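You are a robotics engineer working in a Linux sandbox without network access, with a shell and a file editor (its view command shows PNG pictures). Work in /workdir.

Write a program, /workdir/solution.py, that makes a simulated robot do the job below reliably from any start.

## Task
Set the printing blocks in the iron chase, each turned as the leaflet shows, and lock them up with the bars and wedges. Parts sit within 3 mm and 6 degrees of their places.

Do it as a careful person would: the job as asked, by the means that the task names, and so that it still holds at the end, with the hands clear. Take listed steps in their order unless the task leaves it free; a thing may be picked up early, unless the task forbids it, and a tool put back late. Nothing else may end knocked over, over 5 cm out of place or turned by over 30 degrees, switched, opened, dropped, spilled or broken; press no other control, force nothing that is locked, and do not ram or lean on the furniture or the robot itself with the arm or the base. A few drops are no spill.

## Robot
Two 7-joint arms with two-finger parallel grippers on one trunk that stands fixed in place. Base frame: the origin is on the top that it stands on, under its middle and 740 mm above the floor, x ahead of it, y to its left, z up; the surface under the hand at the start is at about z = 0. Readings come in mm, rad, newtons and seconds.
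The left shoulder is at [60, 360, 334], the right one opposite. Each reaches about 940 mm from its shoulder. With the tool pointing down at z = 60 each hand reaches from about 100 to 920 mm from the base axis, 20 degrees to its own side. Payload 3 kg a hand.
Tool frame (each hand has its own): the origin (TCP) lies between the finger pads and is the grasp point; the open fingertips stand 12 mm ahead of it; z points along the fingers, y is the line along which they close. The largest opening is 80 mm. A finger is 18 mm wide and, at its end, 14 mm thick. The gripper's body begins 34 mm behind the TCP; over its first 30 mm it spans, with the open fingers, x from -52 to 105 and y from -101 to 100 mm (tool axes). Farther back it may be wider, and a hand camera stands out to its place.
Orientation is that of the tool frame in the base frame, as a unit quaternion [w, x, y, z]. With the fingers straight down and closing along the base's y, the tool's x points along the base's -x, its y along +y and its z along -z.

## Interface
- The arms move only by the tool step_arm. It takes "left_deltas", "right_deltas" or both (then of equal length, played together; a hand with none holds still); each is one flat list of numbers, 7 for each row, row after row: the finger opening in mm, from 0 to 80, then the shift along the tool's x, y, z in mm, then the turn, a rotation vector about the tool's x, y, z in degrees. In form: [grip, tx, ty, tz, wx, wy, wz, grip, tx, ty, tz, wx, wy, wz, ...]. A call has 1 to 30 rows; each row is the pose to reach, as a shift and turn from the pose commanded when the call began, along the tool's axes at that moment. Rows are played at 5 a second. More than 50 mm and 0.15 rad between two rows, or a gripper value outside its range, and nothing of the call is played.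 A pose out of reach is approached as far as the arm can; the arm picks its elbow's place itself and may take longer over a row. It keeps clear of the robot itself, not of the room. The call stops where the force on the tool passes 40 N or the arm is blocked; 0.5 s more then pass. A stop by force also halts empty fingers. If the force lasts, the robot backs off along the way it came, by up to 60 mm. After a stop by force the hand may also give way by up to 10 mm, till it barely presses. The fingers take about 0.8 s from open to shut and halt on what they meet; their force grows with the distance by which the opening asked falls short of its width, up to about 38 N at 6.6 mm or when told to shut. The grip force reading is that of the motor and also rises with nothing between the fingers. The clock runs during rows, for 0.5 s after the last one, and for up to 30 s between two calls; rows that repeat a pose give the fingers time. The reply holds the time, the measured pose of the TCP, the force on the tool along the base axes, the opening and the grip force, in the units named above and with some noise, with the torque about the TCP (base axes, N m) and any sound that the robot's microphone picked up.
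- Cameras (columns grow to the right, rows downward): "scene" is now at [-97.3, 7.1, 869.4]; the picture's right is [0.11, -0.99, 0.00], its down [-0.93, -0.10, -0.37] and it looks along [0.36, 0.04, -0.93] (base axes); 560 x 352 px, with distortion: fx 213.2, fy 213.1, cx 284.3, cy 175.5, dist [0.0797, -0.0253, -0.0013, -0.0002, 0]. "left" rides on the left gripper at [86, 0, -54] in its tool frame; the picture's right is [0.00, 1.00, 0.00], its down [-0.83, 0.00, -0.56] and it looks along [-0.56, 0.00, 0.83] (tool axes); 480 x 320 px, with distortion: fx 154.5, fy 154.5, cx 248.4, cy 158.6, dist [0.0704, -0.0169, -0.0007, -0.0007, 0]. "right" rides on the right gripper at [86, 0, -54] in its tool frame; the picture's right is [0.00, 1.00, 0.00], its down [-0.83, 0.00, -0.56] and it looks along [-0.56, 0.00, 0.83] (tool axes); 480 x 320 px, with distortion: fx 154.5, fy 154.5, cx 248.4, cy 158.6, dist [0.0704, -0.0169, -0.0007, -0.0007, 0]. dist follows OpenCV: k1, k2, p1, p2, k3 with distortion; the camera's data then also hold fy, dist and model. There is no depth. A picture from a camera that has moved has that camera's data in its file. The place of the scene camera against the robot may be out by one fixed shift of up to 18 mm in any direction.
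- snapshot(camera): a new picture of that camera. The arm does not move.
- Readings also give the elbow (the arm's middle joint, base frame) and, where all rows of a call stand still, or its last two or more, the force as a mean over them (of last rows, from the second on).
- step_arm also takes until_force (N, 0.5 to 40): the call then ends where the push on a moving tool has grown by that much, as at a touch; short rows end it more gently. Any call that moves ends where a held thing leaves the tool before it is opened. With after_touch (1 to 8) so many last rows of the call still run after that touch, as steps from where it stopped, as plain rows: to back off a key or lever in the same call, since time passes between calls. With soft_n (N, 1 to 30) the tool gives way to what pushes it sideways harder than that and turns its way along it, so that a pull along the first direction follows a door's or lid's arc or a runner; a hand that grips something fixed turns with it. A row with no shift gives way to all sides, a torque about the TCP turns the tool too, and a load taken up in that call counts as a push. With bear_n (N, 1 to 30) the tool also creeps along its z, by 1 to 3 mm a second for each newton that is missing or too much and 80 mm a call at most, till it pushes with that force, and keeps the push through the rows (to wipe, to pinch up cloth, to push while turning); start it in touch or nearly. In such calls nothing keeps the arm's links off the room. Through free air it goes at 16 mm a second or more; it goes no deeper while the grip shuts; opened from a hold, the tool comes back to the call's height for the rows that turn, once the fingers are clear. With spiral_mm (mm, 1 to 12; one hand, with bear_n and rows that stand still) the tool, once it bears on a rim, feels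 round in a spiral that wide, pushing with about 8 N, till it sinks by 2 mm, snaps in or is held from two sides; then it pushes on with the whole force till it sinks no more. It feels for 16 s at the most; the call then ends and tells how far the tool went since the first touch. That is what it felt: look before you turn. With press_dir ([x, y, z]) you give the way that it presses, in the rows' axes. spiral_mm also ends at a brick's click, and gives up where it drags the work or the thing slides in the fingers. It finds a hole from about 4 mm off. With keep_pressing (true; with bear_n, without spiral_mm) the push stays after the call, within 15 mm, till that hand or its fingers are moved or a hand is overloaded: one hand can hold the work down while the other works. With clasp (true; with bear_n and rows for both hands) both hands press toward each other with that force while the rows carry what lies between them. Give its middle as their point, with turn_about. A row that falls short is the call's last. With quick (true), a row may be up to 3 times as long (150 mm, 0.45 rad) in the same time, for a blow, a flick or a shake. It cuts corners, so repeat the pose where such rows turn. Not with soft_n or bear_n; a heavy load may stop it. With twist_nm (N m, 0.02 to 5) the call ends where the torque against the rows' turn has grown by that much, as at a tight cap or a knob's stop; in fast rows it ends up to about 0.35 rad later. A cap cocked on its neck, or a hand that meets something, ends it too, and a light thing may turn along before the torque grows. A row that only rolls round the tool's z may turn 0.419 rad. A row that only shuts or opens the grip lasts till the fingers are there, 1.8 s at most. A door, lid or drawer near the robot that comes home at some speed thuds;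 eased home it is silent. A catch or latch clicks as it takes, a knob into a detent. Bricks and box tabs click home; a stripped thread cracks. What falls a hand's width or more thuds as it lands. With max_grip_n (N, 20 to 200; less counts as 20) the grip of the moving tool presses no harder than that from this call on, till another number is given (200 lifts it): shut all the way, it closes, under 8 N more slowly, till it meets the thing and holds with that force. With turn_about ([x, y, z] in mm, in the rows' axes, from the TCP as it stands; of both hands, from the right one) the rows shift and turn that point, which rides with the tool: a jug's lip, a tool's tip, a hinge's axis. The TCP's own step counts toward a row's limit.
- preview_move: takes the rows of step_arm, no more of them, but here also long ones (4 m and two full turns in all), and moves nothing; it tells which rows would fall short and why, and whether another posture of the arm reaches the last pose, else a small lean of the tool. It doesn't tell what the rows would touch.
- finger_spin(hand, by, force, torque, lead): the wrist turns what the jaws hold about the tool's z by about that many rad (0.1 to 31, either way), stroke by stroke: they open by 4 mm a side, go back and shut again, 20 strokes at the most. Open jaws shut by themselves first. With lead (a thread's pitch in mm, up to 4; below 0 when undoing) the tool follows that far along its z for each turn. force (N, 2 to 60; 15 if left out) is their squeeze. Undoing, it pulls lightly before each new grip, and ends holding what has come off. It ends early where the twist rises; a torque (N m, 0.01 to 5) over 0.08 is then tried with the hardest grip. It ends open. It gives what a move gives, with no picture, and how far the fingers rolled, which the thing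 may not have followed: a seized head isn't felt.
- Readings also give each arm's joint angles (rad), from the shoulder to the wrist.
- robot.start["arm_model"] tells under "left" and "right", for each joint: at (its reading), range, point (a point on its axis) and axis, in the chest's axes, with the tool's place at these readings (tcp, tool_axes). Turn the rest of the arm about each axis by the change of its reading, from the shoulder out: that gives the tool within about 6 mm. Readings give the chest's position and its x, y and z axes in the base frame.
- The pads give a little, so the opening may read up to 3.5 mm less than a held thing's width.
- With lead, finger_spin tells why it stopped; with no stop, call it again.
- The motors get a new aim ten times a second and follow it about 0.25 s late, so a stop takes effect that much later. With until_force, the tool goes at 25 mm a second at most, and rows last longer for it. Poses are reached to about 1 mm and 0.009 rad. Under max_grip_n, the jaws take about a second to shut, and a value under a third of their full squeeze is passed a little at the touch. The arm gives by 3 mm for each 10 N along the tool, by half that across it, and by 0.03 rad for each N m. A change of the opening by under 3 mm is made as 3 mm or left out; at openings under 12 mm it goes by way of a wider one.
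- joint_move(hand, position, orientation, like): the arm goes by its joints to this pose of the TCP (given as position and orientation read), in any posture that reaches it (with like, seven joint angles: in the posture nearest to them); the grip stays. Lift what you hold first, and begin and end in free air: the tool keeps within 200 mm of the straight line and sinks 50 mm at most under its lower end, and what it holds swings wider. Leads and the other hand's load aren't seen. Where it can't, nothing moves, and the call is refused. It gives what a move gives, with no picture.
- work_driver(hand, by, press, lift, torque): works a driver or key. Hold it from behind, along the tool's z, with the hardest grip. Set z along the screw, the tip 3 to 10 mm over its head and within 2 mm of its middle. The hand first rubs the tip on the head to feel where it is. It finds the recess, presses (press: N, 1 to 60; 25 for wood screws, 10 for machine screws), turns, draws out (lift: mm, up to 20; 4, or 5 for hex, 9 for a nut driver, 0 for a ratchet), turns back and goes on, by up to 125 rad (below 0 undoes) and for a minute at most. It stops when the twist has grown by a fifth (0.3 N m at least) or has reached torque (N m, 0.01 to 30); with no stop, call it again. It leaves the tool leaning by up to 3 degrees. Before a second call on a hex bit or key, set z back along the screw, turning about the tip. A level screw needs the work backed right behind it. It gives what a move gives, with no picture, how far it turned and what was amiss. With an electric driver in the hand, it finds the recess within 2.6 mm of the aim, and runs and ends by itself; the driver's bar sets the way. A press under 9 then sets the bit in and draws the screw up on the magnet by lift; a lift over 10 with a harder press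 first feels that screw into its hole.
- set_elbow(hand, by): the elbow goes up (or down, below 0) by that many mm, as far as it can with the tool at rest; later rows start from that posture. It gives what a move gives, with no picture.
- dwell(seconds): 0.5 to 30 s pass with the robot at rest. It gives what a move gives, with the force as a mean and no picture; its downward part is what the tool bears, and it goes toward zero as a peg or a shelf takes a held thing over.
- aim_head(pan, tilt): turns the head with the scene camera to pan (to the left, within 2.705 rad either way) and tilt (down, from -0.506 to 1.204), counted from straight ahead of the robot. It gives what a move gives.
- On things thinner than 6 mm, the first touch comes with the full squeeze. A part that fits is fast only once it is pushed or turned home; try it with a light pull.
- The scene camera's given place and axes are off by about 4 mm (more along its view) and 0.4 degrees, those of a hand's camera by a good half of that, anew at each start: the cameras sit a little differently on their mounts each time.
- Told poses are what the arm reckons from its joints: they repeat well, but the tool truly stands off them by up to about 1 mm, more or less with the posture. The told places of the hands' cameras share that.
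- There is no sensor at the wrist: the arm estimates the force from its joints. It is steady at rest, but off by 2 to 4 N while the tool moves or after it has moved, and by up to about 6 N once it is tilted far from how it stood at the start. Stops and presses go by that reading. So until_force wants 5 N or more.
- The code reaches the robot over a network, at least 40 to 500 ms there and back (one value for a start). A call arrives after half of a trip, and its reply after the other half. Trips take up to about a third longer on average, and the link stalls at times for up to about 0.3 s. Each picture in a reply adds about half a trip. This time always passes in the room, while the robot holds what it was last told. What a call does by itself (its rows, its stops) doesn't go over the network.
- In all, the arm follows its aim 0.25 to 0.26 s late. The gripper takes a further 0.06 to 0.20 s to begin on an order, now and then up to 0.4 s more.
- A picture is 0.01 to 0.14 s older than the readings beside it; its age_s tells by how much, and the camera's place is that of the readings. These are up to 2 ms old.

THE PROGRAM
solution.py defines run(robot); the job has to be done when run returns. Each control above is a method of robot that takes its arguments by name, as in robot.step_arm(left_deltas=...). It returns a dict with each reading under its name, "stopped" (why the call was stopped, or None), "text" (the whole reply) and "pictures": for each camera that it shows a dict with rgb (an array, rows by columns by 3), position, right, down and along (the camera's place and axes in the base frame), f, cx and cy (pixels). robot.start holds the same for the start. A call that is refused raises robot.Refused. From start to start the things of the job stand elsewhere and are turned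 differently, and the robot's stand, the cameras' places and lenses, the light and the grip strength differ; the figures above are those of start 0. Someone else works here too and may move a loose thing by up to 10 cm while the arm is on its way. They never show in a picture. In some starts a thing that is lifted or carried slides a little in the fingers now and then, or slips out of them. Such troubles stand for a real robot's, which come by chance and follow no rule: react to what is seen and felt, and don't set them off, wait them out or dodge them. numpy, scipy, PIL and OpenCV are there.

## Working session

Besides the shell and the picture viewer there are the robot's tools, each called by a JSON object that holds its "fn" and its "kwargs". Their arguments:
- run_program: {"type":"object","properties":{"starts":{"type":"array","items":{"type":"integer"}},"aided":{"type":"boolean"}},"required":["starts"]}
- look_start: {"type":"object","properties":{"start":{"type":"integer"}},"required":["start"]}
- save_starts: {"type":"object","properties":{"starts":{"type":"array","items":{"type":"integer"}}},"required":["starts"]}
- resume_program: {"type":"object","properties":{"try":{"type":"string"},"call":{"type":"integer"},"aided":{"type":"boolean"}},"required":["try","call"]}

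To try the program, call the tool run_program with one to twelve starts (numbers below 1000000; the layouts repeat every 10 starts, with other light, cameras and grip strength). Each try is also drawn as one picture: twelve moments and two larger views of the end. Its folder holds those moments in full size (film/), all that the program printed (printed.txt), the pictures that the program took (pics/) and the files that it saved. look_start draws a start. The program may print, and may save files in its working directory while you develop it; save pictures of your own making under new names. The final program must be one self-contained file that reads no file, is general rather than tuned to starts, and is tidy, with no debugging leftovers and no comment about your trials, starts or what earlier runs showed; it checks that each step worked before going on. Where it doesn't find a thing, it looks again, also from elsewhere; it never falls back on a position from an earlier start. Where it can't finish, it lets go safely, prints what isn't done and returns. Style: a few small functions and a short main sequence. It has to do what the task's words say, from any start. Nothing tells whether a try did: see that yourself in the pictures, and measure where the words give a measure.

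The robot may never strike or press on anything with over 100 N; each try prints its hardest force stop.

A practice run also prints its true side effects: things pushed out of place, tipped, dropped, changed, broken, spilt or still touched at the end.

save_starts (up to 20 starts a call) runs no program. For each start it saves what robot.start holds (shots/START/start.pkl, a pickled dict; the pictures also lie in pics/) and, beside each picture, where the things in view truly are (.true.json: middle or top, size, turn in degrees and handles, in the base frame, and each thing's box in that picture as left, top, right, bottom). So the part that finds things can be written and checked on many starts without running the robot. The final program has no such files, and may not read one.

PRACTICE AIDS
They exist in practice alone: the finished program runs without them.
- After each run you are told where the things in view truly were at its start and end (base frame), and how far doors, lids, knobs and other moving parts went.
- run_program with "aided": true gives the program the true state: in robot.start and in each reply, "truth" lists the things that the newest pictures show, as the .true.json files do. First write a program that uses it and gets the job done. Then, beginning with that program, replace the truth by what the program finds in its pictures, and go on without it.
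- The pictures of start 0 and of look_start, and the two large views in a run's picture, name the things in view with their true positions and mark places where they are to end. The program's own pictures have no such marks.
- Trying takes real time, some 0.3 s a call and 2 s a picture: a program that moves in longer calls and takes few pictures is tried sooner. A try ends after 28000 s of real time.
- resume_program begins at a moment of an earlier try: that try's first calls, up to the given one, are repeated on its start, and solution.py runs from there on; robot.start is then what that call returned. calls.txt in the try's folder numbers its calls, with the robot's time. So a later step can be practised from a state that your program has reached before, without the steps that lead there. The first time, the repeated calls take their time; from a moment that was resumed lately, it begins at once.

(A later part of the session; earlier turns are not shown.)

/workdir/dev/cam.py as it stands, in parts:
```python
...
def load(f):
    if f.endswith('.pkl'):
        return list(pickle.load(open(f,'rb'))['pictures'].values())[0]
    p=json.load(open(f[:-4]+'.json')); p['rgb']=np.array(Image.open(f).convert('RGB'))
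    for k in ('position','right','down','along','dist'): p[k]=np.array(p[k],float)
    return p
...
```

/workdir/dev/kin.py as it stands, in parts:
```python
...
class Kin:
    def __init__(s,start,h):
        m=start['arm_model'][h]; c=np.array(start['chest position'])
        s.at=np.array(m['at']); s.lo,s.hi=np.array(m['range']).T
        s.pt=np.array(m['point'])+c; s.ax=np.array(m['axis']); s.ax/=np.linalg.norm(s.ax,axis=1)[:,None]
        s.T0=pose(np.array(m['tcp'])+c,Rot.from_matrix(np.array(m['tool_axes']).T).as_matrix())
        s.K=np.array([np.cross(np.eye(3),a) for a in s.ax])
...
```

View /workdir/v/a.png

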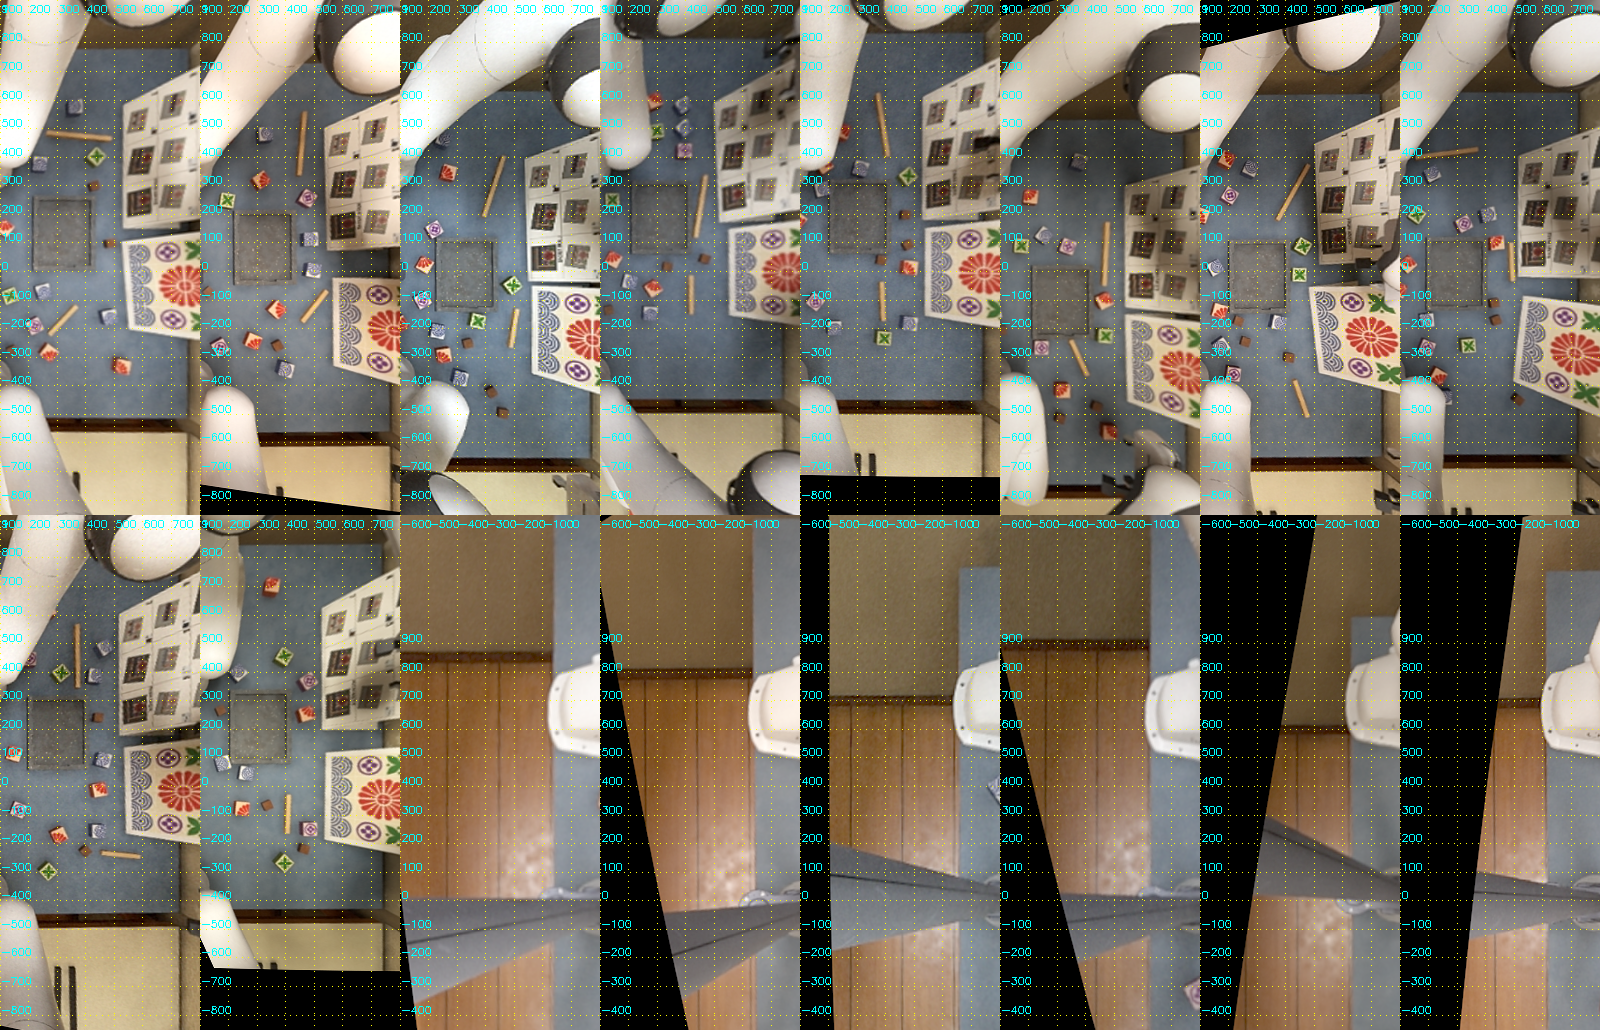

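```bash
cd /workdir; cat > dev/p1_geometry.py <<'EOF'
"""Sets the printing blocks in the chase as the leaflet shows and locks them up.

Lengths are in mm, angles of frames in degrees, joint angles in rad. Poses are 4 x 4 matrices.
"""
from itertools import product

import cv2
import numpy as np
from scipy import ndimage
from scipy.sparse.csgraph import dijkstra
from scipy.spatial.transform import Rotation

inv = np.linalg.inv
RNG = np.random.default_rng(0)


class Trouble(Exception):
    """A step did not work out."""


# ---------------------------------------------------------------- geometry

def frame(x=0, y=0, z=0, yaw=0, pitch=0, roll=0):
    """A pose, or a stack of poses if arrays are given."""
    v = np.stack(np.broadcast_arrays(x, y, z, yaw, pitch, roll), -1).astype(float)
    pose = np.zeros(v.shape[:-1] + (4, 4))
    pose[..., :3, :3] = Rotation.from_euler("ZYX", v[..., 3:], degrees=True).as_matrix()
    pose[..., :3, 3], pose[..., 3, 3] = v[..., :3], 1
    return pose


def apply(pose, points):
    return np.asarray(points, float) @ np.swapaxes(pose[..., :3, :3], -1, -2) + pose[..., None, :3, 3]


def heading(pose):
    return np.degrees(np.arctan2(pose[1, 0], pose[0, 0]))


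def difference(a, b):
    """The shift and the rotation vector from pose a to pose b, in a's axes."""
    step = inv(a) @ b
    return step[:3, 3], Rotation.from_matrix(step[:3, :3]).as_rotvec(degrees=True)


def close(a, b, mm, degrees):
    shift, turn = difference(a, b)
    return np.linalg.norm(shift) <= mm and np.linalg.norm(turn) <= degrees


def grid(*axes):
    return np.stack(np.meshgrid(*axes, indexing="ij"), -1).reshape(-1, len(axes)).astype(float)


class Box:
    def __init__(self, pose, size):
        self.pose, self.half = pose, np.array(size) / 2

    def distance(self, points):
        out = np.abs((points - self.pose[:3, 3]) @ self.pose[:3, :3]) - self.half
        return np.linalg.norm(np.maximum(out, 0), axis=-1) + np.minimum(out.max(-1), 0)

    def hides(self, eye, points, margin):
        """Whether the box, grown by the margin, lies between the eye and each point."""
        eye, points = apply(inv(self.pose), [eye]), apply(inv(self.pose), points)
        cuts = (np.array([[[-1]], [[1]]]) * (self.half + margin) - eye) / (points - eye + 1e-9)
        enter, leave = cuts.min(0).max(1), cuts.max(0).min(1)
        return (enter < leave) & (enter < 1) & (leave > 0)


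DOWN = frame(pitch=180)


# ---------------------------------------------------------------- the job

# The chase's frame lies on the table under its middle, x to the far side and y to the left.
INNER, OUTER = np.array([175.5, 221]) / 2, np.array([210, 255]) / 2
FLOOR, RIM = 4, 16
NOTCH_WIDTH, NOTCH_DEPTH = 31, 5.5
NEAR_NOTCHES, RIGHT_NOTCH = (65.0, -25.6), 19.7

BLOCK = (45, 45, 28)
SIZES = {"leaf": BLOCK, "petal": BLOCK, "ring": BLOCK, "wave": BLOCK,
         "short bar": (134, 14, 14), "long bar": (218, 14, 14), "wedge": (30, 30, 25)}
SAME_AFTER = {"leaf": 90, "petal": 360, "ring": 90, "wave": 360, "short bar": 180, "long bar": 180, "wedge": 90}

# The leaflet's rows, from the far one on, each from the left: kind and turn.
PATTERN = [[("leaf", 0), ("petal", 180), ("petal", 90), ("leaf", 0)],
           [("ring", 0), ("petal", -90), ("petal", 0), ("ring", 0)],
           [("wave", 0), ("wave", 0), ("wave", 0), ("wave", 0)]]


class Part(Box):
    def __init__(self, kind, pose):
        super().__init__(pose, SIZES[kind])
        self.kind = kind

    def poses_alike(self):
        return self.pose @ frame(yaw=np.arange(0, 360, SAME_AFTER[self.kind]))


def places():
    """Every part at its place in the chase's frame, in the leaflet's order."""
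    far, left = INNER
    spots = [(kind, far - 22.5 - 45 * r, left - 22.5 - 45 * c, turn)
             for r, row in enumerate(PATTERN) for c, (kind, turn) in enumerate(row)]
    spots += [("short bar", far - 67.5, left - 187, 0), ("long bar", far - 142, 0, 90)]
    spots += [("wedge", far - 165, y, 0) for y in NEAR_NOTCHES] + [("wedge", RIGHT_NOTCH, left - 210.2, 90)]
    return [Part(kind, frame(x, y, FLOOR + SIZES[kind][2] / 2, turn)) for kind, x, y, turn in spots]
EOF
cat > dev/p3_arm.py <<'EOF'


# ---------------------------------------------------------------- arms

def balls(radius, *axes):
    points = grid(*axes)
    return np.c_[points, np.full(len(points), radius)]


# The gripper's body, its rear box and its camera as balls (x, y, z, radius) in the tool's frame.
GRIPPER = np.vstack([balls(26, [0], np.linspace(-82, 82, 7), [-54]), balls(38, [0], np.linspace(-70, 70, 5), [-82]),
                     balls(21, [-38], [-18, 0, 18], [-52, -72]),
                     [[86, 0, -54, 26], [62, 0, -88, 20], [40, 0, -112, 22], [0, 0, -125, 62]]])


def finger_balls(opening):
    one = np.vstack([balls(4, [-6, 0, 6], [4, 12], [9, 3, -3]), balls(9, [-3, 3], [13], [-11]),
                     balls(11, [-2, 2], [17], [-24])]) + [0, opening / 2, 0, 0]
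    return np.vstack([one, one * [1, -1, 1, 1]])


def load_balls(part, held):
    """Balls along the lower edges of a part that is held at this pose in the tool's frame."""
    x, y, z = part.half - 2
    ring = balls(4, np.linspace(-x, x, 2 + int(x / 7)), np.linspace(-y, y, 2 + int(y / 7)), [-z])
    return np.c_[apply(held, ring[:, :3]), ring[:, 3]]


class Chain:
    """One arm's kinematics and its links as balls."""

    def __init__(self, model, chest):
        self.zero = np.array(model["at"])
        self.low, self.high = np.array(model["range"]).T
        self.point, self.axis = np.array(model["point"]) + chest, np.array(model["axis"])
        self.axis /= np.linalg.norm(self.axis, axis=1, keepdims=True)
        self.tool = frame(*(np.array(model["tcp"]) + chest))
        self.tool[:3, :3] = Rotation.from_matrix(np.transpose(model["tool_axes"])).as_matrix()
        self.shoulder, self.mirror = self.point[0], np.sign(self.axis[0, 2])
        shoulder, _, upper, elbow, wrist, _, flange = self.point
        fore = self.axis[4] * np.sign(self.axis[4] @ (elbow - wrist))
        plate = self.axis[5] * self.mirror
        links = [(0, shoulder + s * self.axis[1], 62) for s in (-70, 0, 70)]
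        links += [(1, shoulder + t * (upper - shoulder), 66) for t in (.25, .5, .75)]
        links += [(2, elbow + s * self.axis[3], 62) for s in (-55, 0, 55)]
        links += [(4, wrist + s * fore, 62) for s in (300, 220)] + [(4, wrist + 140 * fore + 50 * plate, 56)]
        links += [(4, wrist + s * fore + 80 * plate, 48) for s in (70, 0)] + [(5, wrist, 58)]
        links += [(5, flange - s * self.tool[:3, 2], 52) for s in (60, 110)]
        self.link, self.centre, self.radius = map(np.array, zip(*links))

    def frames(self, q):
        """For a stack of postures, how each link has moved."""
        out = np.tile(np.eye(4), (len(q), 7, 1, 1))
        turns = Rotation.from_rotvec(((q - self.zero)[..., None] * self.axis).reshape(-1, 3))
        out[..., :3, :3] = turns.as_matrix().reshape(-1, 7, 3, 3)
        out[..., :3, 3] = self.point - (out[..., :3, :3] @ self.point[..., None])[..., 0]
        for j in range(1, 7):
            out[:, j] = out[:, j - 1] @ out[:, j]
        return out

    def forward(self, q):
        return self.frames(np.atleast_2d(q))[:, 6] @ self.tool

    def balls(self, q, extra):
        """The centres and radii of the links' balls, then of the gripper's and the extra ones."""
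        frames, hand = self.frames(q), np.vstack([GRIPPER, extra])
        links = apply(frames[:, self.link], self.centre[:, None])[:, :, 0]
        return (np.concatenate([links, apply(frames[:, 6] @ self.tool, hand[:, :3])], 1),
                np.r_[self.radius, hand[:, 3]])

    def solve(self, goal, q, rounds=25):
        """Postures for the goal from these first guesses, and which of them reach it."""
        for _ in range(rounds):
            frames = self.frames(q)
            tool = frames[:, 6] @ self.tool
            axes = (frames[..., :3, :3] @ self.axis[..., None])[..., 0]
            lever = tool[:, None, :3, 3] - apply(frames, self.point[:, None])[:, :, 0]
            jacobian = np.concatenate([np.cross(axes, lever) / 300, axes], 2)
            turn = Rotation.from_matrix(goal[..., :3, :3] @ np.swapaxes(tool[:, :3, :3], 1, 2)).as_rotvec()
            miss = np.c_[(goal[..., :3, 3] - tool[:, :3, 3]) / 300, turn]
            if np.abs(miss).max() < 1e-4:
                break
            square = np.swapaxes(jacobian, 1, 2) @ jacobian + 5e-4 * np.eye(6)
            step = (jacobian @ np.linalg.solve(square, miss[..., None]))[..., 0]
            step /= np.maximum(1, np.abs(step).max(1, keepdims=True) / .5)
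            q = np.clip(q + step, self.low + .07, self.high - .07)
        return q, np.linalg.norm(miss, axis=1) < 2e-3

    def guesses(self, goal):
        away = goal[:3, 3] - self.shoulder
        azimuth = np.arctan2(away[1], away[0])
        roll = (self.mirror * (azimuth - np.arctan2(-goal[0, 1], goal[1, 1])) + .8 + np.pi) % (2 * np.pi) - np.pi - .8
        return np.array([[self.mirror * azimuth - swing, .2, swing, 2.3, twist, .7, roll + whole]
                         for swing, twist, whole in product((0, -.8, .8), (0, -1, 1), (0, -2 * np.pi * np.sign(roll)))])

    def strain(self, q):
        """How far postures are from an easy one: elbow up, wrist straight, joints off their ends."""
        room = np.minimum(q - self.low, self.high - q)
        return np.abs(q[:, 2]) * .5 + np.abs(q[:, 4]) + 6 * np.maximum(.25 - room, 0).sum(1)

    def parked(self, facing):
        """The posture with the hand high and ahead, and the shoulder's narrow side turned to a point."""
        away = facing[:2] - self.shoulder[:2]
        turn = self.mirror * ((np.arctan2(away[1], away[0]) + np.pi / 2) % np.pi - np.pi / 2)
        return np.array([turn, 0, -turn, 1.8, 0, 1.34, 0])


def robot_boxes():
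    """The camera post, its head facing ahead, and the feet of both arms."""
    boxes = [Box(frame(z=22), (96, 96, 46)), Box(frame(z=65), (140, 74, 44)), Box(frame(-20, 0, 92), (220, 58, 28)),
             Box(frame(-92, 0, 485, pitch=-11.3), (74, 34, 790)), Box(frame(-130, 0, 870), (140, 120, 100))]
    for y in (360, -360):
        boxes += [Box(frame(0, y, 10), (190, 192, 20)), Box(frame(-10, y, 55), (150, 150, 110))]
        boxes += [Box(frame(60, y, z, turn), (2 * r, .83 * r, height))
                  for z, height, r in ((30, 60, 76), (150, 300, 62)) for turn in (0, 45, 90, 135)]
    return boxes


def clearance(chain, q, extra, boxes, other):
    """The least gap for each posture: to the table, the boxes, the other arm's balls and the arm itself."""
    centres, radii = chain.balls(q, extra)
    moving, outer = slice(3, None), slice(12, None)
    gaps = [(centres[..., 2] - radii).min(1)]
    low, high = centres.min(0) - radii[:, None], centres.max(0) + radii[:, None]
    for box in boxes:
        reach = np.abs(box.pose[:3, :3]) @ box.half + 30
        near = ((low < box.pose[:3, 3] + reach) & (high > box.pose[:3, 3] - reach)).all(1)
        near[:6] = False
        if near.any():
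            gaps.append((box.distance(centres[:, near]) - radii[near]).min(1))
    for (a, ra), (b, rb) in (((centres[:, moving], radii[moving]), other),
                             ((centres[:, outer], radii[outer]), (centres[:, :6], radii[:6]))):
        square = (a * a).sum(-1)[..., None] + (b * b).sum(-1)[:, None] - 2 * a @ np.swapaxes(b, 1, 2)
        gaps.append((np.sqrt(np.maximum(square, 0)) - ra[:, None] - rb).min((1, 2)))
    return np.min(gaps, 0)
EOF
cat > dev/layouts.py <<'EOF'
import json
CH={0:138,1:80,2:-20,3:185,4:185,5:-112,6:-25,7:-15,8:170,9:200}
KIND={'green leaf block':'leaf','red petal block':'petal','purple ring block':'ring','blue wave block':'wave','short locking bar':'short bar','long locking bar':'long bar','brown wedge':'wedge'}
def truth(s):
    d={}
    for ss in (s%10,s%10+10):
      for c in ['scene','left','right']:
        for t in json.load(open(f'/workdir/shots/{ss}/pics/000_{c}.true.json'))['things']:
            if t['name'] in KIND and not any(abs(t['centre'][0]-k[1])+abs(t['centre'][1]-k[2])<8 for k in d):
                d[(KIND[t['name']],t['centre'][0],t['centre'][1])]=t['yaw']
    return [(*k,v) for k,v in d.items()]
EOF
cat > dev/t3.py <<'EOF'
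import sys,pickle,time; sys.path.insert(0,'dev')
exec(open('dev/p1_geometry.py').read()+open('dev/p3_arm.py').read())
from layouts import *
st=pickle.load(open('shots/0/start.pkl','rb'))
ch={h:Chain(st['arm_model'][h],np.array(st['chest position'])) for h in('left','right')}
print(ch['left'].forward(ch['left'].parked(np.array([100,100,0]))).round(2),ch['right'].forward(ch['right'].parked(np.array([300,100,0]))).round(2))
FOOT={0:510,1:535,2:535,3:505,4:530,5:535,6:490,7:515,8:520,9:525}
for s in range(10):
    cy=CH[s]; setter='right' if cy>0 else 'left'
    parts=[Part(k,frame(x,y,SIZES[k][2]/2,yaw)) for k,x,y,yaw in truth(s)]
    fixed=robot_boxes()+[Box(frame(305,cy,8),(210,255,16)),Box(frame(FOOT[s]+48+10,cy+45,130,pitch=20),(20,820,285)),Box(frame(850,0,500),(200,3000,1000)),Box(frame(0,cy+800,500),(3000,200,1000))]
    t0=time.time(); out=[]
    for p in parts:
        boxes=fixed+[o for o in parts if o is not p]; res={}
        for h in (setter,'left' if setter=='right' else 'right'):
            c=ch[h]; o=ch['left' if h=='right' else 'right']; other=o.balls(o.parked(p.pose[:3,3])[None],finger_balls(80))
            for tilt in (0,15,30,45):
                best=99
                for k in range(0,360,180 if 'bar' in p.kind else 90):
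                    G=p.pose@frame(0,0,p.half[2]-1 if 'bar' not in p.kind else 11,k,tilt)@DOWN
                    H=frame(z=45)@G
                    q,ok=c.solve(H,c.guesses(H))
                    if not ok.any(): continue
                    q=q[ok]; q2,ok=c.solve(G,q,10); f=finger_balls(2*p.half[1]+14)
                    ok&=(clearance(c,q,f,boxes,other)>3)&(clearance(c,q2,f,boxes,other)>1)
                    if ok.any(): best=min(best,np.maximum(c.strain(q),c.strain(q2))[ok].min())
                if best<99:
                    res[h]=(tilt,round(float(best),1))
                    if best<1.5: break
            if res.get(setter,(9,9))[0]==0 and res[setter][1]<1.5: break
        if not(res.get(setter,(9,9))[0]==0 and res[setter][1]<1.5): out.append(f"{p.kind}({p.pose[0,3]:.0f},{p.pose[1,3]:.0f}):"+' '.join(f'{h[0]}{v}' for h,v in res.items())+(' NONE!!' if not res else ''))
    print(s,setter,len(parts),'%.1fs'%(time.time()-t0),' | '.join(out))
EOF
python3 dev/t3.py
```

```text
[[[ -1.     0.     0.   623.6 ]
  [  0.     1.    -0.   360.  ]
  [ -0.    -0.    -1.   436.18]
  [  0.     0.     0.     1.  ]]] [[[  -1.     -0.      0.    623.62]
  [  -0.      1.     -0.   -359.9 ]
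  [  -0.     -0.     -1.    436.12]
  [   0.      0.      0.      1.  ]]]
0 right 16 1.0s leaf(407,393):r(15, 0.1) l(0, 0.5) | leaf(120,-73):r(30, 0.8) l(30, 0.6) | ring(203,-173):r(30, 0.9) l(0, 0.0) | petal(251,-264):r(30, 1.3) l(0, 0.0) | wave(336,561):l(0, 0.6) | wave(218,369):r(30, 0.3) l(45, 0.9) | long bar(355,470):l(0, 1.1) | wedge(128,-259): NONE!!
1 right 16 1.3s petal(260,-225):r(30, 0.9) l(0, 0.0) | leaf(36,-212):l(30, 0.9) | ring(148,-244):l(0, 0.0) | wave(305,469):r(30, 1.2) l(15, 1.2) | wave(368,-320):r(15, 0.5) l(0, 0.0) | short bar(473,-111):r(15, 0.4) l(15, 0.3) | long bar(434,443):l(0, 0.0) | wedge(111,-61): NONE!! | wedge(343,-241):r(15, 0.3) l(0, 0.0) | wedge(93,21): NONE!!
2 left 16 1.0s petal(159,22):l(15, 0.4) r(15, 0.6) | petal(240,334):l(45, 0.5) r(0, 0.2) | ring(192,141):l(30, 0.2) r(0, 0.0) | wave(-2,205):l(45, 1.2) r(45, 2.3) | wave(223,447):l(45, 1.1) r(30, 0.5) | short bar(467,-194): NONE!! | wedge(424,-480):r(0, 0.0)
3 right 16 1.2s leaf(283,482):r(45, 2.5) l(30, 0.5) | petal(276,588):l(15, 0.4) | ring(9,-161):l(15, 0.4) | petal(136,43):r(30, 0.8) l(30, 0.6) | ring(379,416):r(15, 1.1) l(0, 1.0) | wave(379,493):l(0, 0.6) | wave(262,-141):r(15, 0.9) l(0, 0.0) | wave(377,572):l(0, 0.0) | long bar(442,228): NONE!! | wedge(121,-131):r(45, 0.9) l(0, 0.3)
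4 right 16 1.1s petal(180,360): NONE!! | ring(150,-101):r(30, 3.0) l(0, 0.0) | petal(242,475):r(30, 1.5) l(45, 0.5) | ring(50,546):l(45, 0.3) | wave(215,-189):r(30, 1.4) l(0, 0.0) | wave(173,279):r(15, 0.2) | long bar(383,502):l(0, 0.4)
5 left 17 1.1s leaf(161,81):l(15, 1.4) r(0, 0.0) | petal(300,-409):l(15, 0.3) r(30, 0.5) | petal(194,248):l(45, 1.1) r(0, 0.0) | petal(458,-550):r(0, 0.0) | wave(359,367):l(15, 0.7) r(0, 0.0) | wave(205,-531):r(30, 1.4) | wave(239,116):l(15, 0.5) r(0, 0.0) | long bar(455,54): NONE!! | wedge(417,-465):r(0, 0.1) | wedge(293,-505):r(15, 1.0)
6 left 16 1.4s petal(104,198):l(45, 1.2) r(0, 0.0) | petal(192,389):r(30, 0.4) | ring(201,264):l(45, 0.6) r(0, 0.0) | wave(151,20): NONE!! | wave(366,-169):l(30, 0.8) r(30, 0.5) | wave(273,356):l(30, 1.3) r(0, 0.2) | short bar(448,-433):r(15, 0.4) | long bar(423,278):l(30, 1.2) r(30, 0.0) | wedge(230,-164): NONE!!
7 left 16 1.2s leaf(164,189):l(45, 0.4) r(0, 0.0) | petal(134,21):l(45, 0.3) r(45, 1.3) | petal(104,-66):l(45, 0.6) r(45, 1.6) | wave(262,-433):l(15, 0.8) r(45, 1.6) | wave(216,329):l(45, 2.0) r(0, 0.5) | short bar(497,31): NONE!! | long bar(270,405):l(30, 0.9) r(0, 1.1) | wedge(515,-442):r(0, 0.0)
8 right 16 1.1s petal(303,-163):r(15, 0.3) l(0, 0.0) | leaf(264,-286):r(30, 1.2) l(0, 0.0) | ring(164,-74):r(45, 1.2) l(0, 0.0) | petal(267,604):l(0, 1.0) | ring(203,439):l(45, 1.2) | wave(428,380):r(15, 0.7) l(0, 0.1) | wave(463,477):l(0, 0.0) | short bar(521,-235):r(15, 0.4) l(15, 0.1) | long bar(374,454):l(0, 0.8) | wedge(63,-98):r(30, 4.1) l(30, 0.4)
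9 right 14 0.7s leaf(381,424):r(30, 0.1) l(0, 0.9) | petal(342,666):l(0, 0.0) | ring(464,340):r(15, 0.1) l(0, 0.0) | wedge(167,244): NONE!!
```

```bash
cd /workdir; cat > dev/t4.py <<'EOF'
import sys,pickle,time; sys.path.insert(0,'dev')
exec(open('dev/p1_geometry.py').read()+open('dev/p3_arm.py').read())
from layouts import *
st=pickle.load(open('shots/0/start.pkl','rb'))
ch={h:Chain(st['arm_model'][h],np.array(st['chest position'])) for h in('left','right')}
FOOT={0:510,1:535,2:535,3:505,4:530,5:535,6:490,7:515,8:520,9:525}
for s,xy in [(0,(128,-259)),(1,(111,-61)),(1,(93,21)),(2,(467,-194)),(3,(442,228)),(4,(180,360)),(5,(455,54)),(6,(151,20)),(6,(230,-164)),(7,(497,31)),(9,(167,244))]:
    cy=CH[s]
    parts=[Part(k,frame(x,y,SIZES[k][2]/2,yaw)) for k,x,y,yaw in truth(s)]
    fixed=robot_boxes()+[Box(frame(305,cy,8),(210,255,16)),Box(frame(FOOT[s]+48+10,cy+45,130,pitch=20),(20,820,285)),Box(frame(850,0,500),(200,3000,1000)),Box(frame(0,cy+800,500),(3000,200,1000))]
    p=min(parts,key=lambda p:np.linalg.norm(p.pose[:2,3]-xy))
    boxes=fixed+[o for o in parts if o is not p]; res=[]
    for h in ch:
        c=ch[h]; o=ch['left' if h=='right' else 'right']; other=o.balls(o.parked(p.pose[:3,3])[None],finger_balls(80))
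        for tilt in (-30,-15,0,15,30,45,60):
          for roll in (0,):
            for k in range(0,360,180 if 'bar' in p.kind else 90):
                G=p.pose@frame(0,0,p.half[2]-1 if 'bar' not in p.kind else 11,k,tilt,roll)@DOWN
                H=frame(z=45)@G
                q,ok=c.solve(H,c.guesses(H))
                if not ok.any(): continue
                q=q[ok]; q2,ok=c.solve(G,q,10); f=finger_balls(2*p.half[1]+14)
                if not ok.any(): continue
                q=q[ok];q2=q2[ok]
                a,b=clearance(c,q,f,boxes,other),clearance(c,q2,f,boxes,other)
                i=np.minimum(a,b).argmax(); qq=(q if a[i]<b[i] else q2)[i:i+1]
                cen,r=c.balls(qq,f); D=np.array([bx.distance(cen[0,6:])-r[6:] for bx in boxes]); bi,ri=np.unravel_index(D.argmin(),D.shape)
                res.append((min(a[i],b[i]),f"{h[0]} t{tilt} y{heading(p.pose@frame(yaw=k)):.0f} gap{min(a[i],b[i]):.0f} box{boxes[bi].pose[:3,3].round().astype(int).tolist()} ball{ri+6-17} d{D.min():.0f}"))
    res.sort(reverse=True); print(s,p.kind,xy,' | '.join(r[1] for r in res[:3]))
EOF
python3 dev/t4.py
```

```text
0 wedge (128, -259) l t-15 y-157 gap7 box[60, -360, 30] ball16 d7 | l t-30 y-157 gap1 box[203, -173, 14] ball18 d1 | l t45 y23 gap-0 box[203, -173, 14] ball16 d-0
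1 wedge (111, -61) l t-30 y130 gap2 box[-20, 0, 92] ball14 d10 | r t-30 y130 gap2 box[-20, 0, 92] ball14 d10 | l t45 y-50 gap-3 box[-20, 0, 92] ball18 d-3
1 wedge (93, 21) r t60 y24 gap-5 box[-20, 0, 92] ball18 d-5 | l t60 y24 gap-5 box[-20, 0, 92] ball18 d-5 | l t45 y24 gap-9 box[-20, 0, 92] ball18 d-9
2 short bar (467, -194) l t30 y-99 gap-12 box[593, 25, 130] ball6 d-12 | l t-30 y81 gap-12 box[593, 25, 130] ball0 d-12 | r t30 y-99 gap-12 box[593, 25, 130] ball6 d-12
3 long bar (442, 228) r t-30 y81 gap-17 box[563, 230, 130] ball0 d-17 | l t30 y-99 gap-17 box[563, 230, 130] ball6 d-17 | l t-30 y81 gap-17 box[563, 230, 130] ball0 d-17
4 petal (180, 360) l t60 y34 gap-1 box[302, 349, 14] ball7 d2 | r t30 y-56 gap-2 box[60, 360, 30] ball53 d4 | r t-15 y124 gap-8 box[60, 360, 150] ball11 d-8
5 long bar (455, 54) l t-15 y87 gap-3 box[593, -67, 130] ball0 d-3 | l t15 y-93 gap-3 box[593, -67, 130] ball6 d-3 | r t15 y-93 gap-3 box[593, -67, 130] ball6 d-3
6 wave (151, 20) l t-15 y-151 gap11 box[-20, 0, 92] ball12 d11 | r t-15 y-151 gap11 box[-20, 0, 92] ball12 d11 | r t45 y29 gap-0 box[305, -25, 8] ball12 d-0
6 wedge (230, -164) l t30 y69 gap-3 box[305, -25, 8] ball25 d-3 | r t30 y69 gap-3 box[305, -25, 8] ball25 d-3 | r t45 y69 gap-3 box[305, -25, 8] ball16 d-3
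7 short bar (497, 31) l t60 y-87 gap-41 box[573, 30, 130] ball11 d-41 | r t60 y-87 gap-41 box[573, 30, 130] ball11 d-41 | r t-15 y93 gap-41 box[573, 30, 130] ball7 d-41
9 wedge (167, 244) r t30 y24 gap-1 box[60, 360, 30] ball6 d-1 | r t30 y-66 gap-2 box[305, 200, 8] ball25 d-2 | r t45 y24 gap-3 box[305, 200, 8] ball12 d-3
```

```bash
cd /workdir; cat > dev/p2_vision.py <<'EOF'


# ---------------------------------------------------------------- pictures

class View:
    """A hand camera's picture, with what the gripper hides of it."""

    def __init__(self, picture, tool, opening, shift):
        self.lens, self.image, self.blurred = picture, picture["rgb"].astype(np.float32), {}
        self.eye = picture["position"] + tool[:3, :3] @ shift
        self.axes = np.array([picture["right"], picture["down"], picture["along"]], float)
        self.cover = [Box(tool @ frame(z=-70), (48, 204, 72))]
        for side in (-1, 1):
            self.cover += [Box(tool @ frame(0, side * (opening / 2 + 7), 3), (18, 14, 18)),
                           Box(tool @ frame(0, side * (opening / 2 + 17), -20), (21, 20, 30))]

    def pixels(self, points):
        local = (points - self.eye) @ self.axes.T
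        x, y = np.moveaxis(np.clip(local[..., :2] / np.maximum(local[..., 2:], 1), -1.75, 1.75), -1, 0)
        k1, k2, p1, p2, k3 = self.lens["dist"]
        r = np.minimum(x * x + y * y, 3.2)
        gain = 1 + r * (k1 + r * (k2 + r * k3))
        return np.stack([self.lens["cx"] + self.lens["f"] * (x * gain + 2 * p1 * x * y + p2 * (r + 2 * x * x)),
                         self.lens["cy"] + self.lens["fy"] * (y * gain + 2 * p2 * x * y + p1 * (r + 2 * y * y))], -1)

    def colours(self, pixels, blur):
        if blur not in self.blurred:
            self.blurred[blur] = cv2.GaussianBlur(self.image, (0, 0), blur)
        at = pixels.astype(np.float32).reshape(len(pixels), -1, 2)
        found = cv2.remap(self.blurred[blur], at, None, cv2.INTER_CUBIC, borderMode=cv2.BORDER_REPLICATE)
        return np.maximum(found, 0).reshape(pixels.shape[:-1] + (3,))

    def sees(self, points, boxes=(), margin=1):
        flat = points.reshape(-1, 3)
        pixels = self.pixels(flat)
        seen = ((pixels > 2) & (pixels < np.array(self.image.shape[1::-1]) - 3)).all(1)
        for box, grow in [(b, 1.5) for b in self.cover] + [(b, margin) for b in boxes]:
            seen &= ~box.hides(self.eye, flat, grow)
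        return seen.reshape(points.shape[:-1])

    def grain(self, point):
        """The size of a pixel at this point."""
        return max((point - self.eye) @ self.axes[2], 40) / self.lens["f"]


def edge_rating(view, edges, pose, boxes, blur):
    """A function that rates poses near this one by the contrast along the edges that are in sight."""
    pieces = []
    for a, b in edges:
        count = int(np.ceil(np.linalg.norm(b - a) / 16))
        pieces += list(np.linspace(a, b, 4 * count + 2)[1:-1].reshape(count, 4, 3))
    pieces = np.reshape(pieces, (-1, 4, 3))
    pieces = pieces[view.sees(apply(pose, pieces), boxes).all(1)]
    if len(pieces) < 4:
        return None
    pixels = view.pixels(apply(pose, pieces))
    across = (pixels[:, -1:] - pixels[:, :1])[..., ::-1] * [1, -1]
    across *= blur / (np.linalg.norm(across, axis=-1, keepdims=True) + 1e-6)
    light = view.colours(pixels, 6).mean((1, 2)) + 20

    def rate(poses):
        at = view.pixels(apply(poses, pieces.reshape(-1, 3))).reshape(len(poses), -1, 4, 2)
        step = (view.colours(at + across, blur) - view.colours(at - across, blur)).mean(2)
        contrast = np.linalg.norm(step, axis=-1) / light
        return (contrast / (contrast + .5)).mean(1)
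    return rate


def climb(rate, pose, spread, rounds, count=100):
    """The best rated pose within about the spread (x, y, z, yaw, pitch, roll) of this one, and its rating."""
    spread = np.array(spread, float)
    tries = RNG.uniform(-1, 1, (4 * count, 6)) * spread
    for _ in range(rounds):
        ratings = rate(pose @ frame(*tries.T))
        best = tries[np.argsort(-ratings)[:count // 8]]
        mix = RNG.normal(size=(count, len(best))) / np.sqrt(len(best))
        tries = np.vstack([best[:1], best[:4].mean(0) + 1.2 * mix @ (best - best[0])])
    return pose @ frame(*best[0]), ratings.max()


def chase_edges(eye):
    """The chase's outer edge, and the top and foot of the inner walls that face the eye."""
    (x, y), half, deep = INNER, NOTCH_WIDTH / 2, NOTCH_DEPTH
    line = [(x, y), (-x, y)]
    for at in NEAR_NOTCHES:
        line += [(-x, at + half), (-x - deep, at + half), (-x - deep, at - half), (-x, at - half)]
    line += [(-x, -y), (RIGHT_NOTCH - half, -y), (RIGHT_NOTCH - half, -y - deep),
             (RIGHT_NOTCH + half, -y - deep), (RIGHT_NOTCH + half, -y), (x, -y), (x, y)]
    edges = []
    for a, b in zip(np.array(line), np.array(line[1:])):
        inward = (b - a)[::-1] * [-1, 1] / np.linalg.norm(b - a)
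        if inward @ (eye[:2] - a) > .15 * eye[2]:
            edges += [(np.r_[a, z], np.r_[b, z]) for z in (FLOOR, RIM)]
    corners = np.c_[OUTER * [(1, 1), (-1, 1), (-1, -1), (1, -1), (1, 1)], np.full(5, RIM)]
    return edges + list(zip(corners, corners[1:]))


def fit_chase(view, pose, boxes, slack):
    """The chase's pose as this view shows it, when it is known to within the slack."""
    rating = 0
    for blur, reach in ((2.0, slack), (1.0, view.grain(pose[:3, 3]))):
        rate = edge_rating(view, chase_edges(apply(inv(pose), [view.eye])[0]), pose, boxes, blur)
        if rate:
            pose, rating = climb(rate, pose, (reach, reach, min(reach, 3), reach / 2, 0, 0), 9)
    return pose, rating


def spot_chase(view):
    """Searches a view from high up for the chase."""
    spots = grid(np.arange(240, 400, 8), np.arange(-320, 321, 8), [0], np.arange(-12, 13, 4))
    rate = edge_rating(view, chase_edges(np.array([0, 0, 300])), frame(300), (), 2.0)
    ratings = np.concatenate([rate(frame(*some.T)) for some in np.array_split(spots, 20)])
    return fit_chase(view, frame(*spots[ratings.argmax()]), (), 8)
EOF
cat >> dev/p3_arm.py <<'EOF'


class Arm:
    """One arm's readings and moves."""

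    def __init__(self, robot, hand, readings):
        self.robot, self.hand, self.readings = robot, hand, readings
        self.chain = Chain(readings["arm_model"][hand], np.array(readings["chest position"]))
        self.aim, self.grip = self.pose(), 80
        self.camera_shift = np.zeros(3)

    def read(self, name):
        return np.array(self.readings[f"{self.hand}_{name}"])

    def pose(self):
        pose = frame(*self.read("position"))
        pose[:3, :3] = Rotation.from_quat(self.read("orientation"), scalar_first=True).as_matrix()
        return pose

    def view(self):
        picture = self.robot.snapshot(camera=self.hand)["pictures"][self.hand]
        return View(picture, self.pose(), self.read("opening"), self.camera_shift)

    def note(self, reply, goal):
        """Takes in a reply and tells whether the tool got to the goal."""
        self.readings.update(reply)
        arrived = not reply["stopped"] and close(self.pose(), goal, 6, 3)
        self.aim = goal if arrived else self.pose()
        return arrived

    def play(self, poses, grips, **options):
        rows = [np.r_[grip, np.r_[difference(self.aim, pose)]] for pose, grip in zip(poses, grips)]
        self.grip = grips[-1]
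        reply = self.robot.step_arm(**{f"{self.hand}_deltas": np.ravel(rows).tolist()}, **options)
        return self.note(reply, poses[-1])

    def move(self, *goals, speed=80, **options):
        """Moves in straight lines through the goals; False if it is stopped on the way."""
        poses, last = [], self.aim
        for goal in goals:
            shift, turn = difference(last, goal)
            count = int(max(np.linalg.norm(shift) * 5 / speed, np.linalg.norm(turn) / 7)) + 1
            for share in np.arange(1, count + 1) / count:
                step = frame(*shift * share)
                step[:3, :3] = Rotation.from_rotvec(turn * share, degrees=True).as_matrix()
                poses.append(last @ step)
            last = goal
        parts = np.array_split(poses, (len(poses) + 29) // 30)
        return all(self.play(some, [self.grip] * len(some), **options) for some in parts)

    def set_grip(self, opening):
        self.play([self.aim] * 2, [opening] * 2)

    def swing(self, q):
        """Goes by the joints to this posture."""
        goal = self.chain.forward(q)[0]
        turn = Rotation.from_matrix(goal[:3, :3]).as_quat(scalar_first=True)
        try:
            reply = self.robot.joint_move(hand=self.hand, position=goal[:3, 3].tolist(),
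                                          orientation=turn.tolist(), like=q.tolist())
        except self.robot.Refused:
            return False
        return self.note(reply, goal)


def find_route(chain, start, goal, gap):
    """Postures to go through so that straight joint moves keep clear; gap(postures) tells how clear."""
    nodes = np.array([start, goal])
    for spread in (0, 25, 70, 140):
        if spread:
            share = RNG.choice([0, 0, .25, .5, .75, 1, 1], 50)[:, None]
            between = start + share * (goal - start)
            poses = frame(*RNG.normal(0, spread, (2, 50)), RNG.uniform(20, 60 + 2 * spread, 50)) @ chain.forward(between)
            vias, _ = chain.solve(poses, between, 8)
            nodes = np.vstack([nodes, vias[gap(vias) > 15]])
        room = np.minimum(gap(nodes), 12)
        tools = chain.forward(nodes)[:, :3, 3]
        span = np.linalg.norm(tools[:, None] - tools, axis=2) + 120 * np.linalg.norm(nodes[:, None] - nodes, axis=2)
        cost, checked = span + 150, set()
        for _ in range(80):
            before = dijkstra(cost, indices=0, return_predecessors=True)[1]
            if before[1] < 0:
                break
            route = [1]
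            while route[0]:
                route.insert(0, before[route[0]])
            for a, b in set(zip(route, route[1:])) - checked:
                share = np.linspace(0, 1, int(span[a, b] / 15) + 3)
                need = np.minimum(room[a] + .1 * span[a, b] * share, room[b] + .1 * span[a, b] * (1 - share))
                if (gap(nodes[a] + share[:, None] * (nodes[b] - nodes[a])) < np.minimum(need, 12) - 2).any():
                    cost[a, b] = cost[b, a] = 0
                    break
                checked.add((a, b))
            else:
                return nodes[route[1:]]
    return None
EOF
cat > dev/t5.py <<'EOF'
import sys,pickle,time; sys.path.insert(0,'dev')
exec(''.join(open(f'dev/{f}.py').read() for f in('p1_geometry','p2_vision','p3_arm')))
import cam
np.set_printoptions(precision=2,suppress=True,linewidth=150)
def V(f,op=80):
    p=cam.load(f); R=np.array([p['right'],p['down'],p['along']]).T@np.array([[0,1,0],[-.826,0,-.5637],[-.5637,0,.826]])
    T=frame(*(p['position']-R@[86,0,-54])); T[:3,:3]=R
    return View(p,T,op,np.zeros(3))
for f in ['004_start0/snap_hiL','004_start0/snap_hiR','003_start0/snap_chase_hi']:
    t=time.time(); P,r=spot_chase(V(f'runs/{f}.pkl')); print(f,P[:3,3],heading(P),r,time.time()-t)
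for n in ['chase_hi','chase_lo','chase_far','chase_right','chase_right2','chase_near']:
  for k in range(2):
    t=time.time(); P,r=fit_chase(V(f'runs/003_start0/snap_{n}.pkl'),frame(303,141,0,1),(),5); print(n,P[:3,3],'%.2f %.2f %.2f'%(heading(P),r,time.time()-t))
EOF
python3 dev/t5.py
```

```text
004_start0/snap_hiL [321.05 145.76  -5.88] 0.16574680651988258 0.30467278 0.9004263877868652
004_start0/snap_hiR [314.01 140.78 -17.9 ] 0.259426732773403 0.34029546 0.773918867111206
003_start0/snap_chase_hi [305.04 139.07  -0.61] 0.1555896490822375 0.45842305 0.8801360130310059
chase_hi [305.04 139.08  -0.59] 0.12 0.46 0.17
chase_hi [305.07 139.1   -0.69] 0.11 0.46 0.16
chase_lo [304.91 139.71   0.66] 0.07 0.45 0.14
chase_lo [304.93 139.73   0.68] 0.09 0.45 0.14
chase_far [307.14 139.38  -0.05] -0.29 0.49 0.09
chase_far [307.13 139.37  -0.05] -0.29 0.49 0.09
chase_right [306.42 139.73   0.07] -0.20 0.50 0.09
chase_right [306.43 139.71   0.08] -0.20 0.50 0.09
chase_right2 [306.64 140.53   0.26] -0.10 0.49 0.08
chase_right2 [306.65 140.58   0.26] -0.10 0.49 0.08
chase_near [306.78 139.36   0.18] 0.23 0.53 0.09
chase_near [306.8  139.36   0.17] 0.22 0.53 0.09
```

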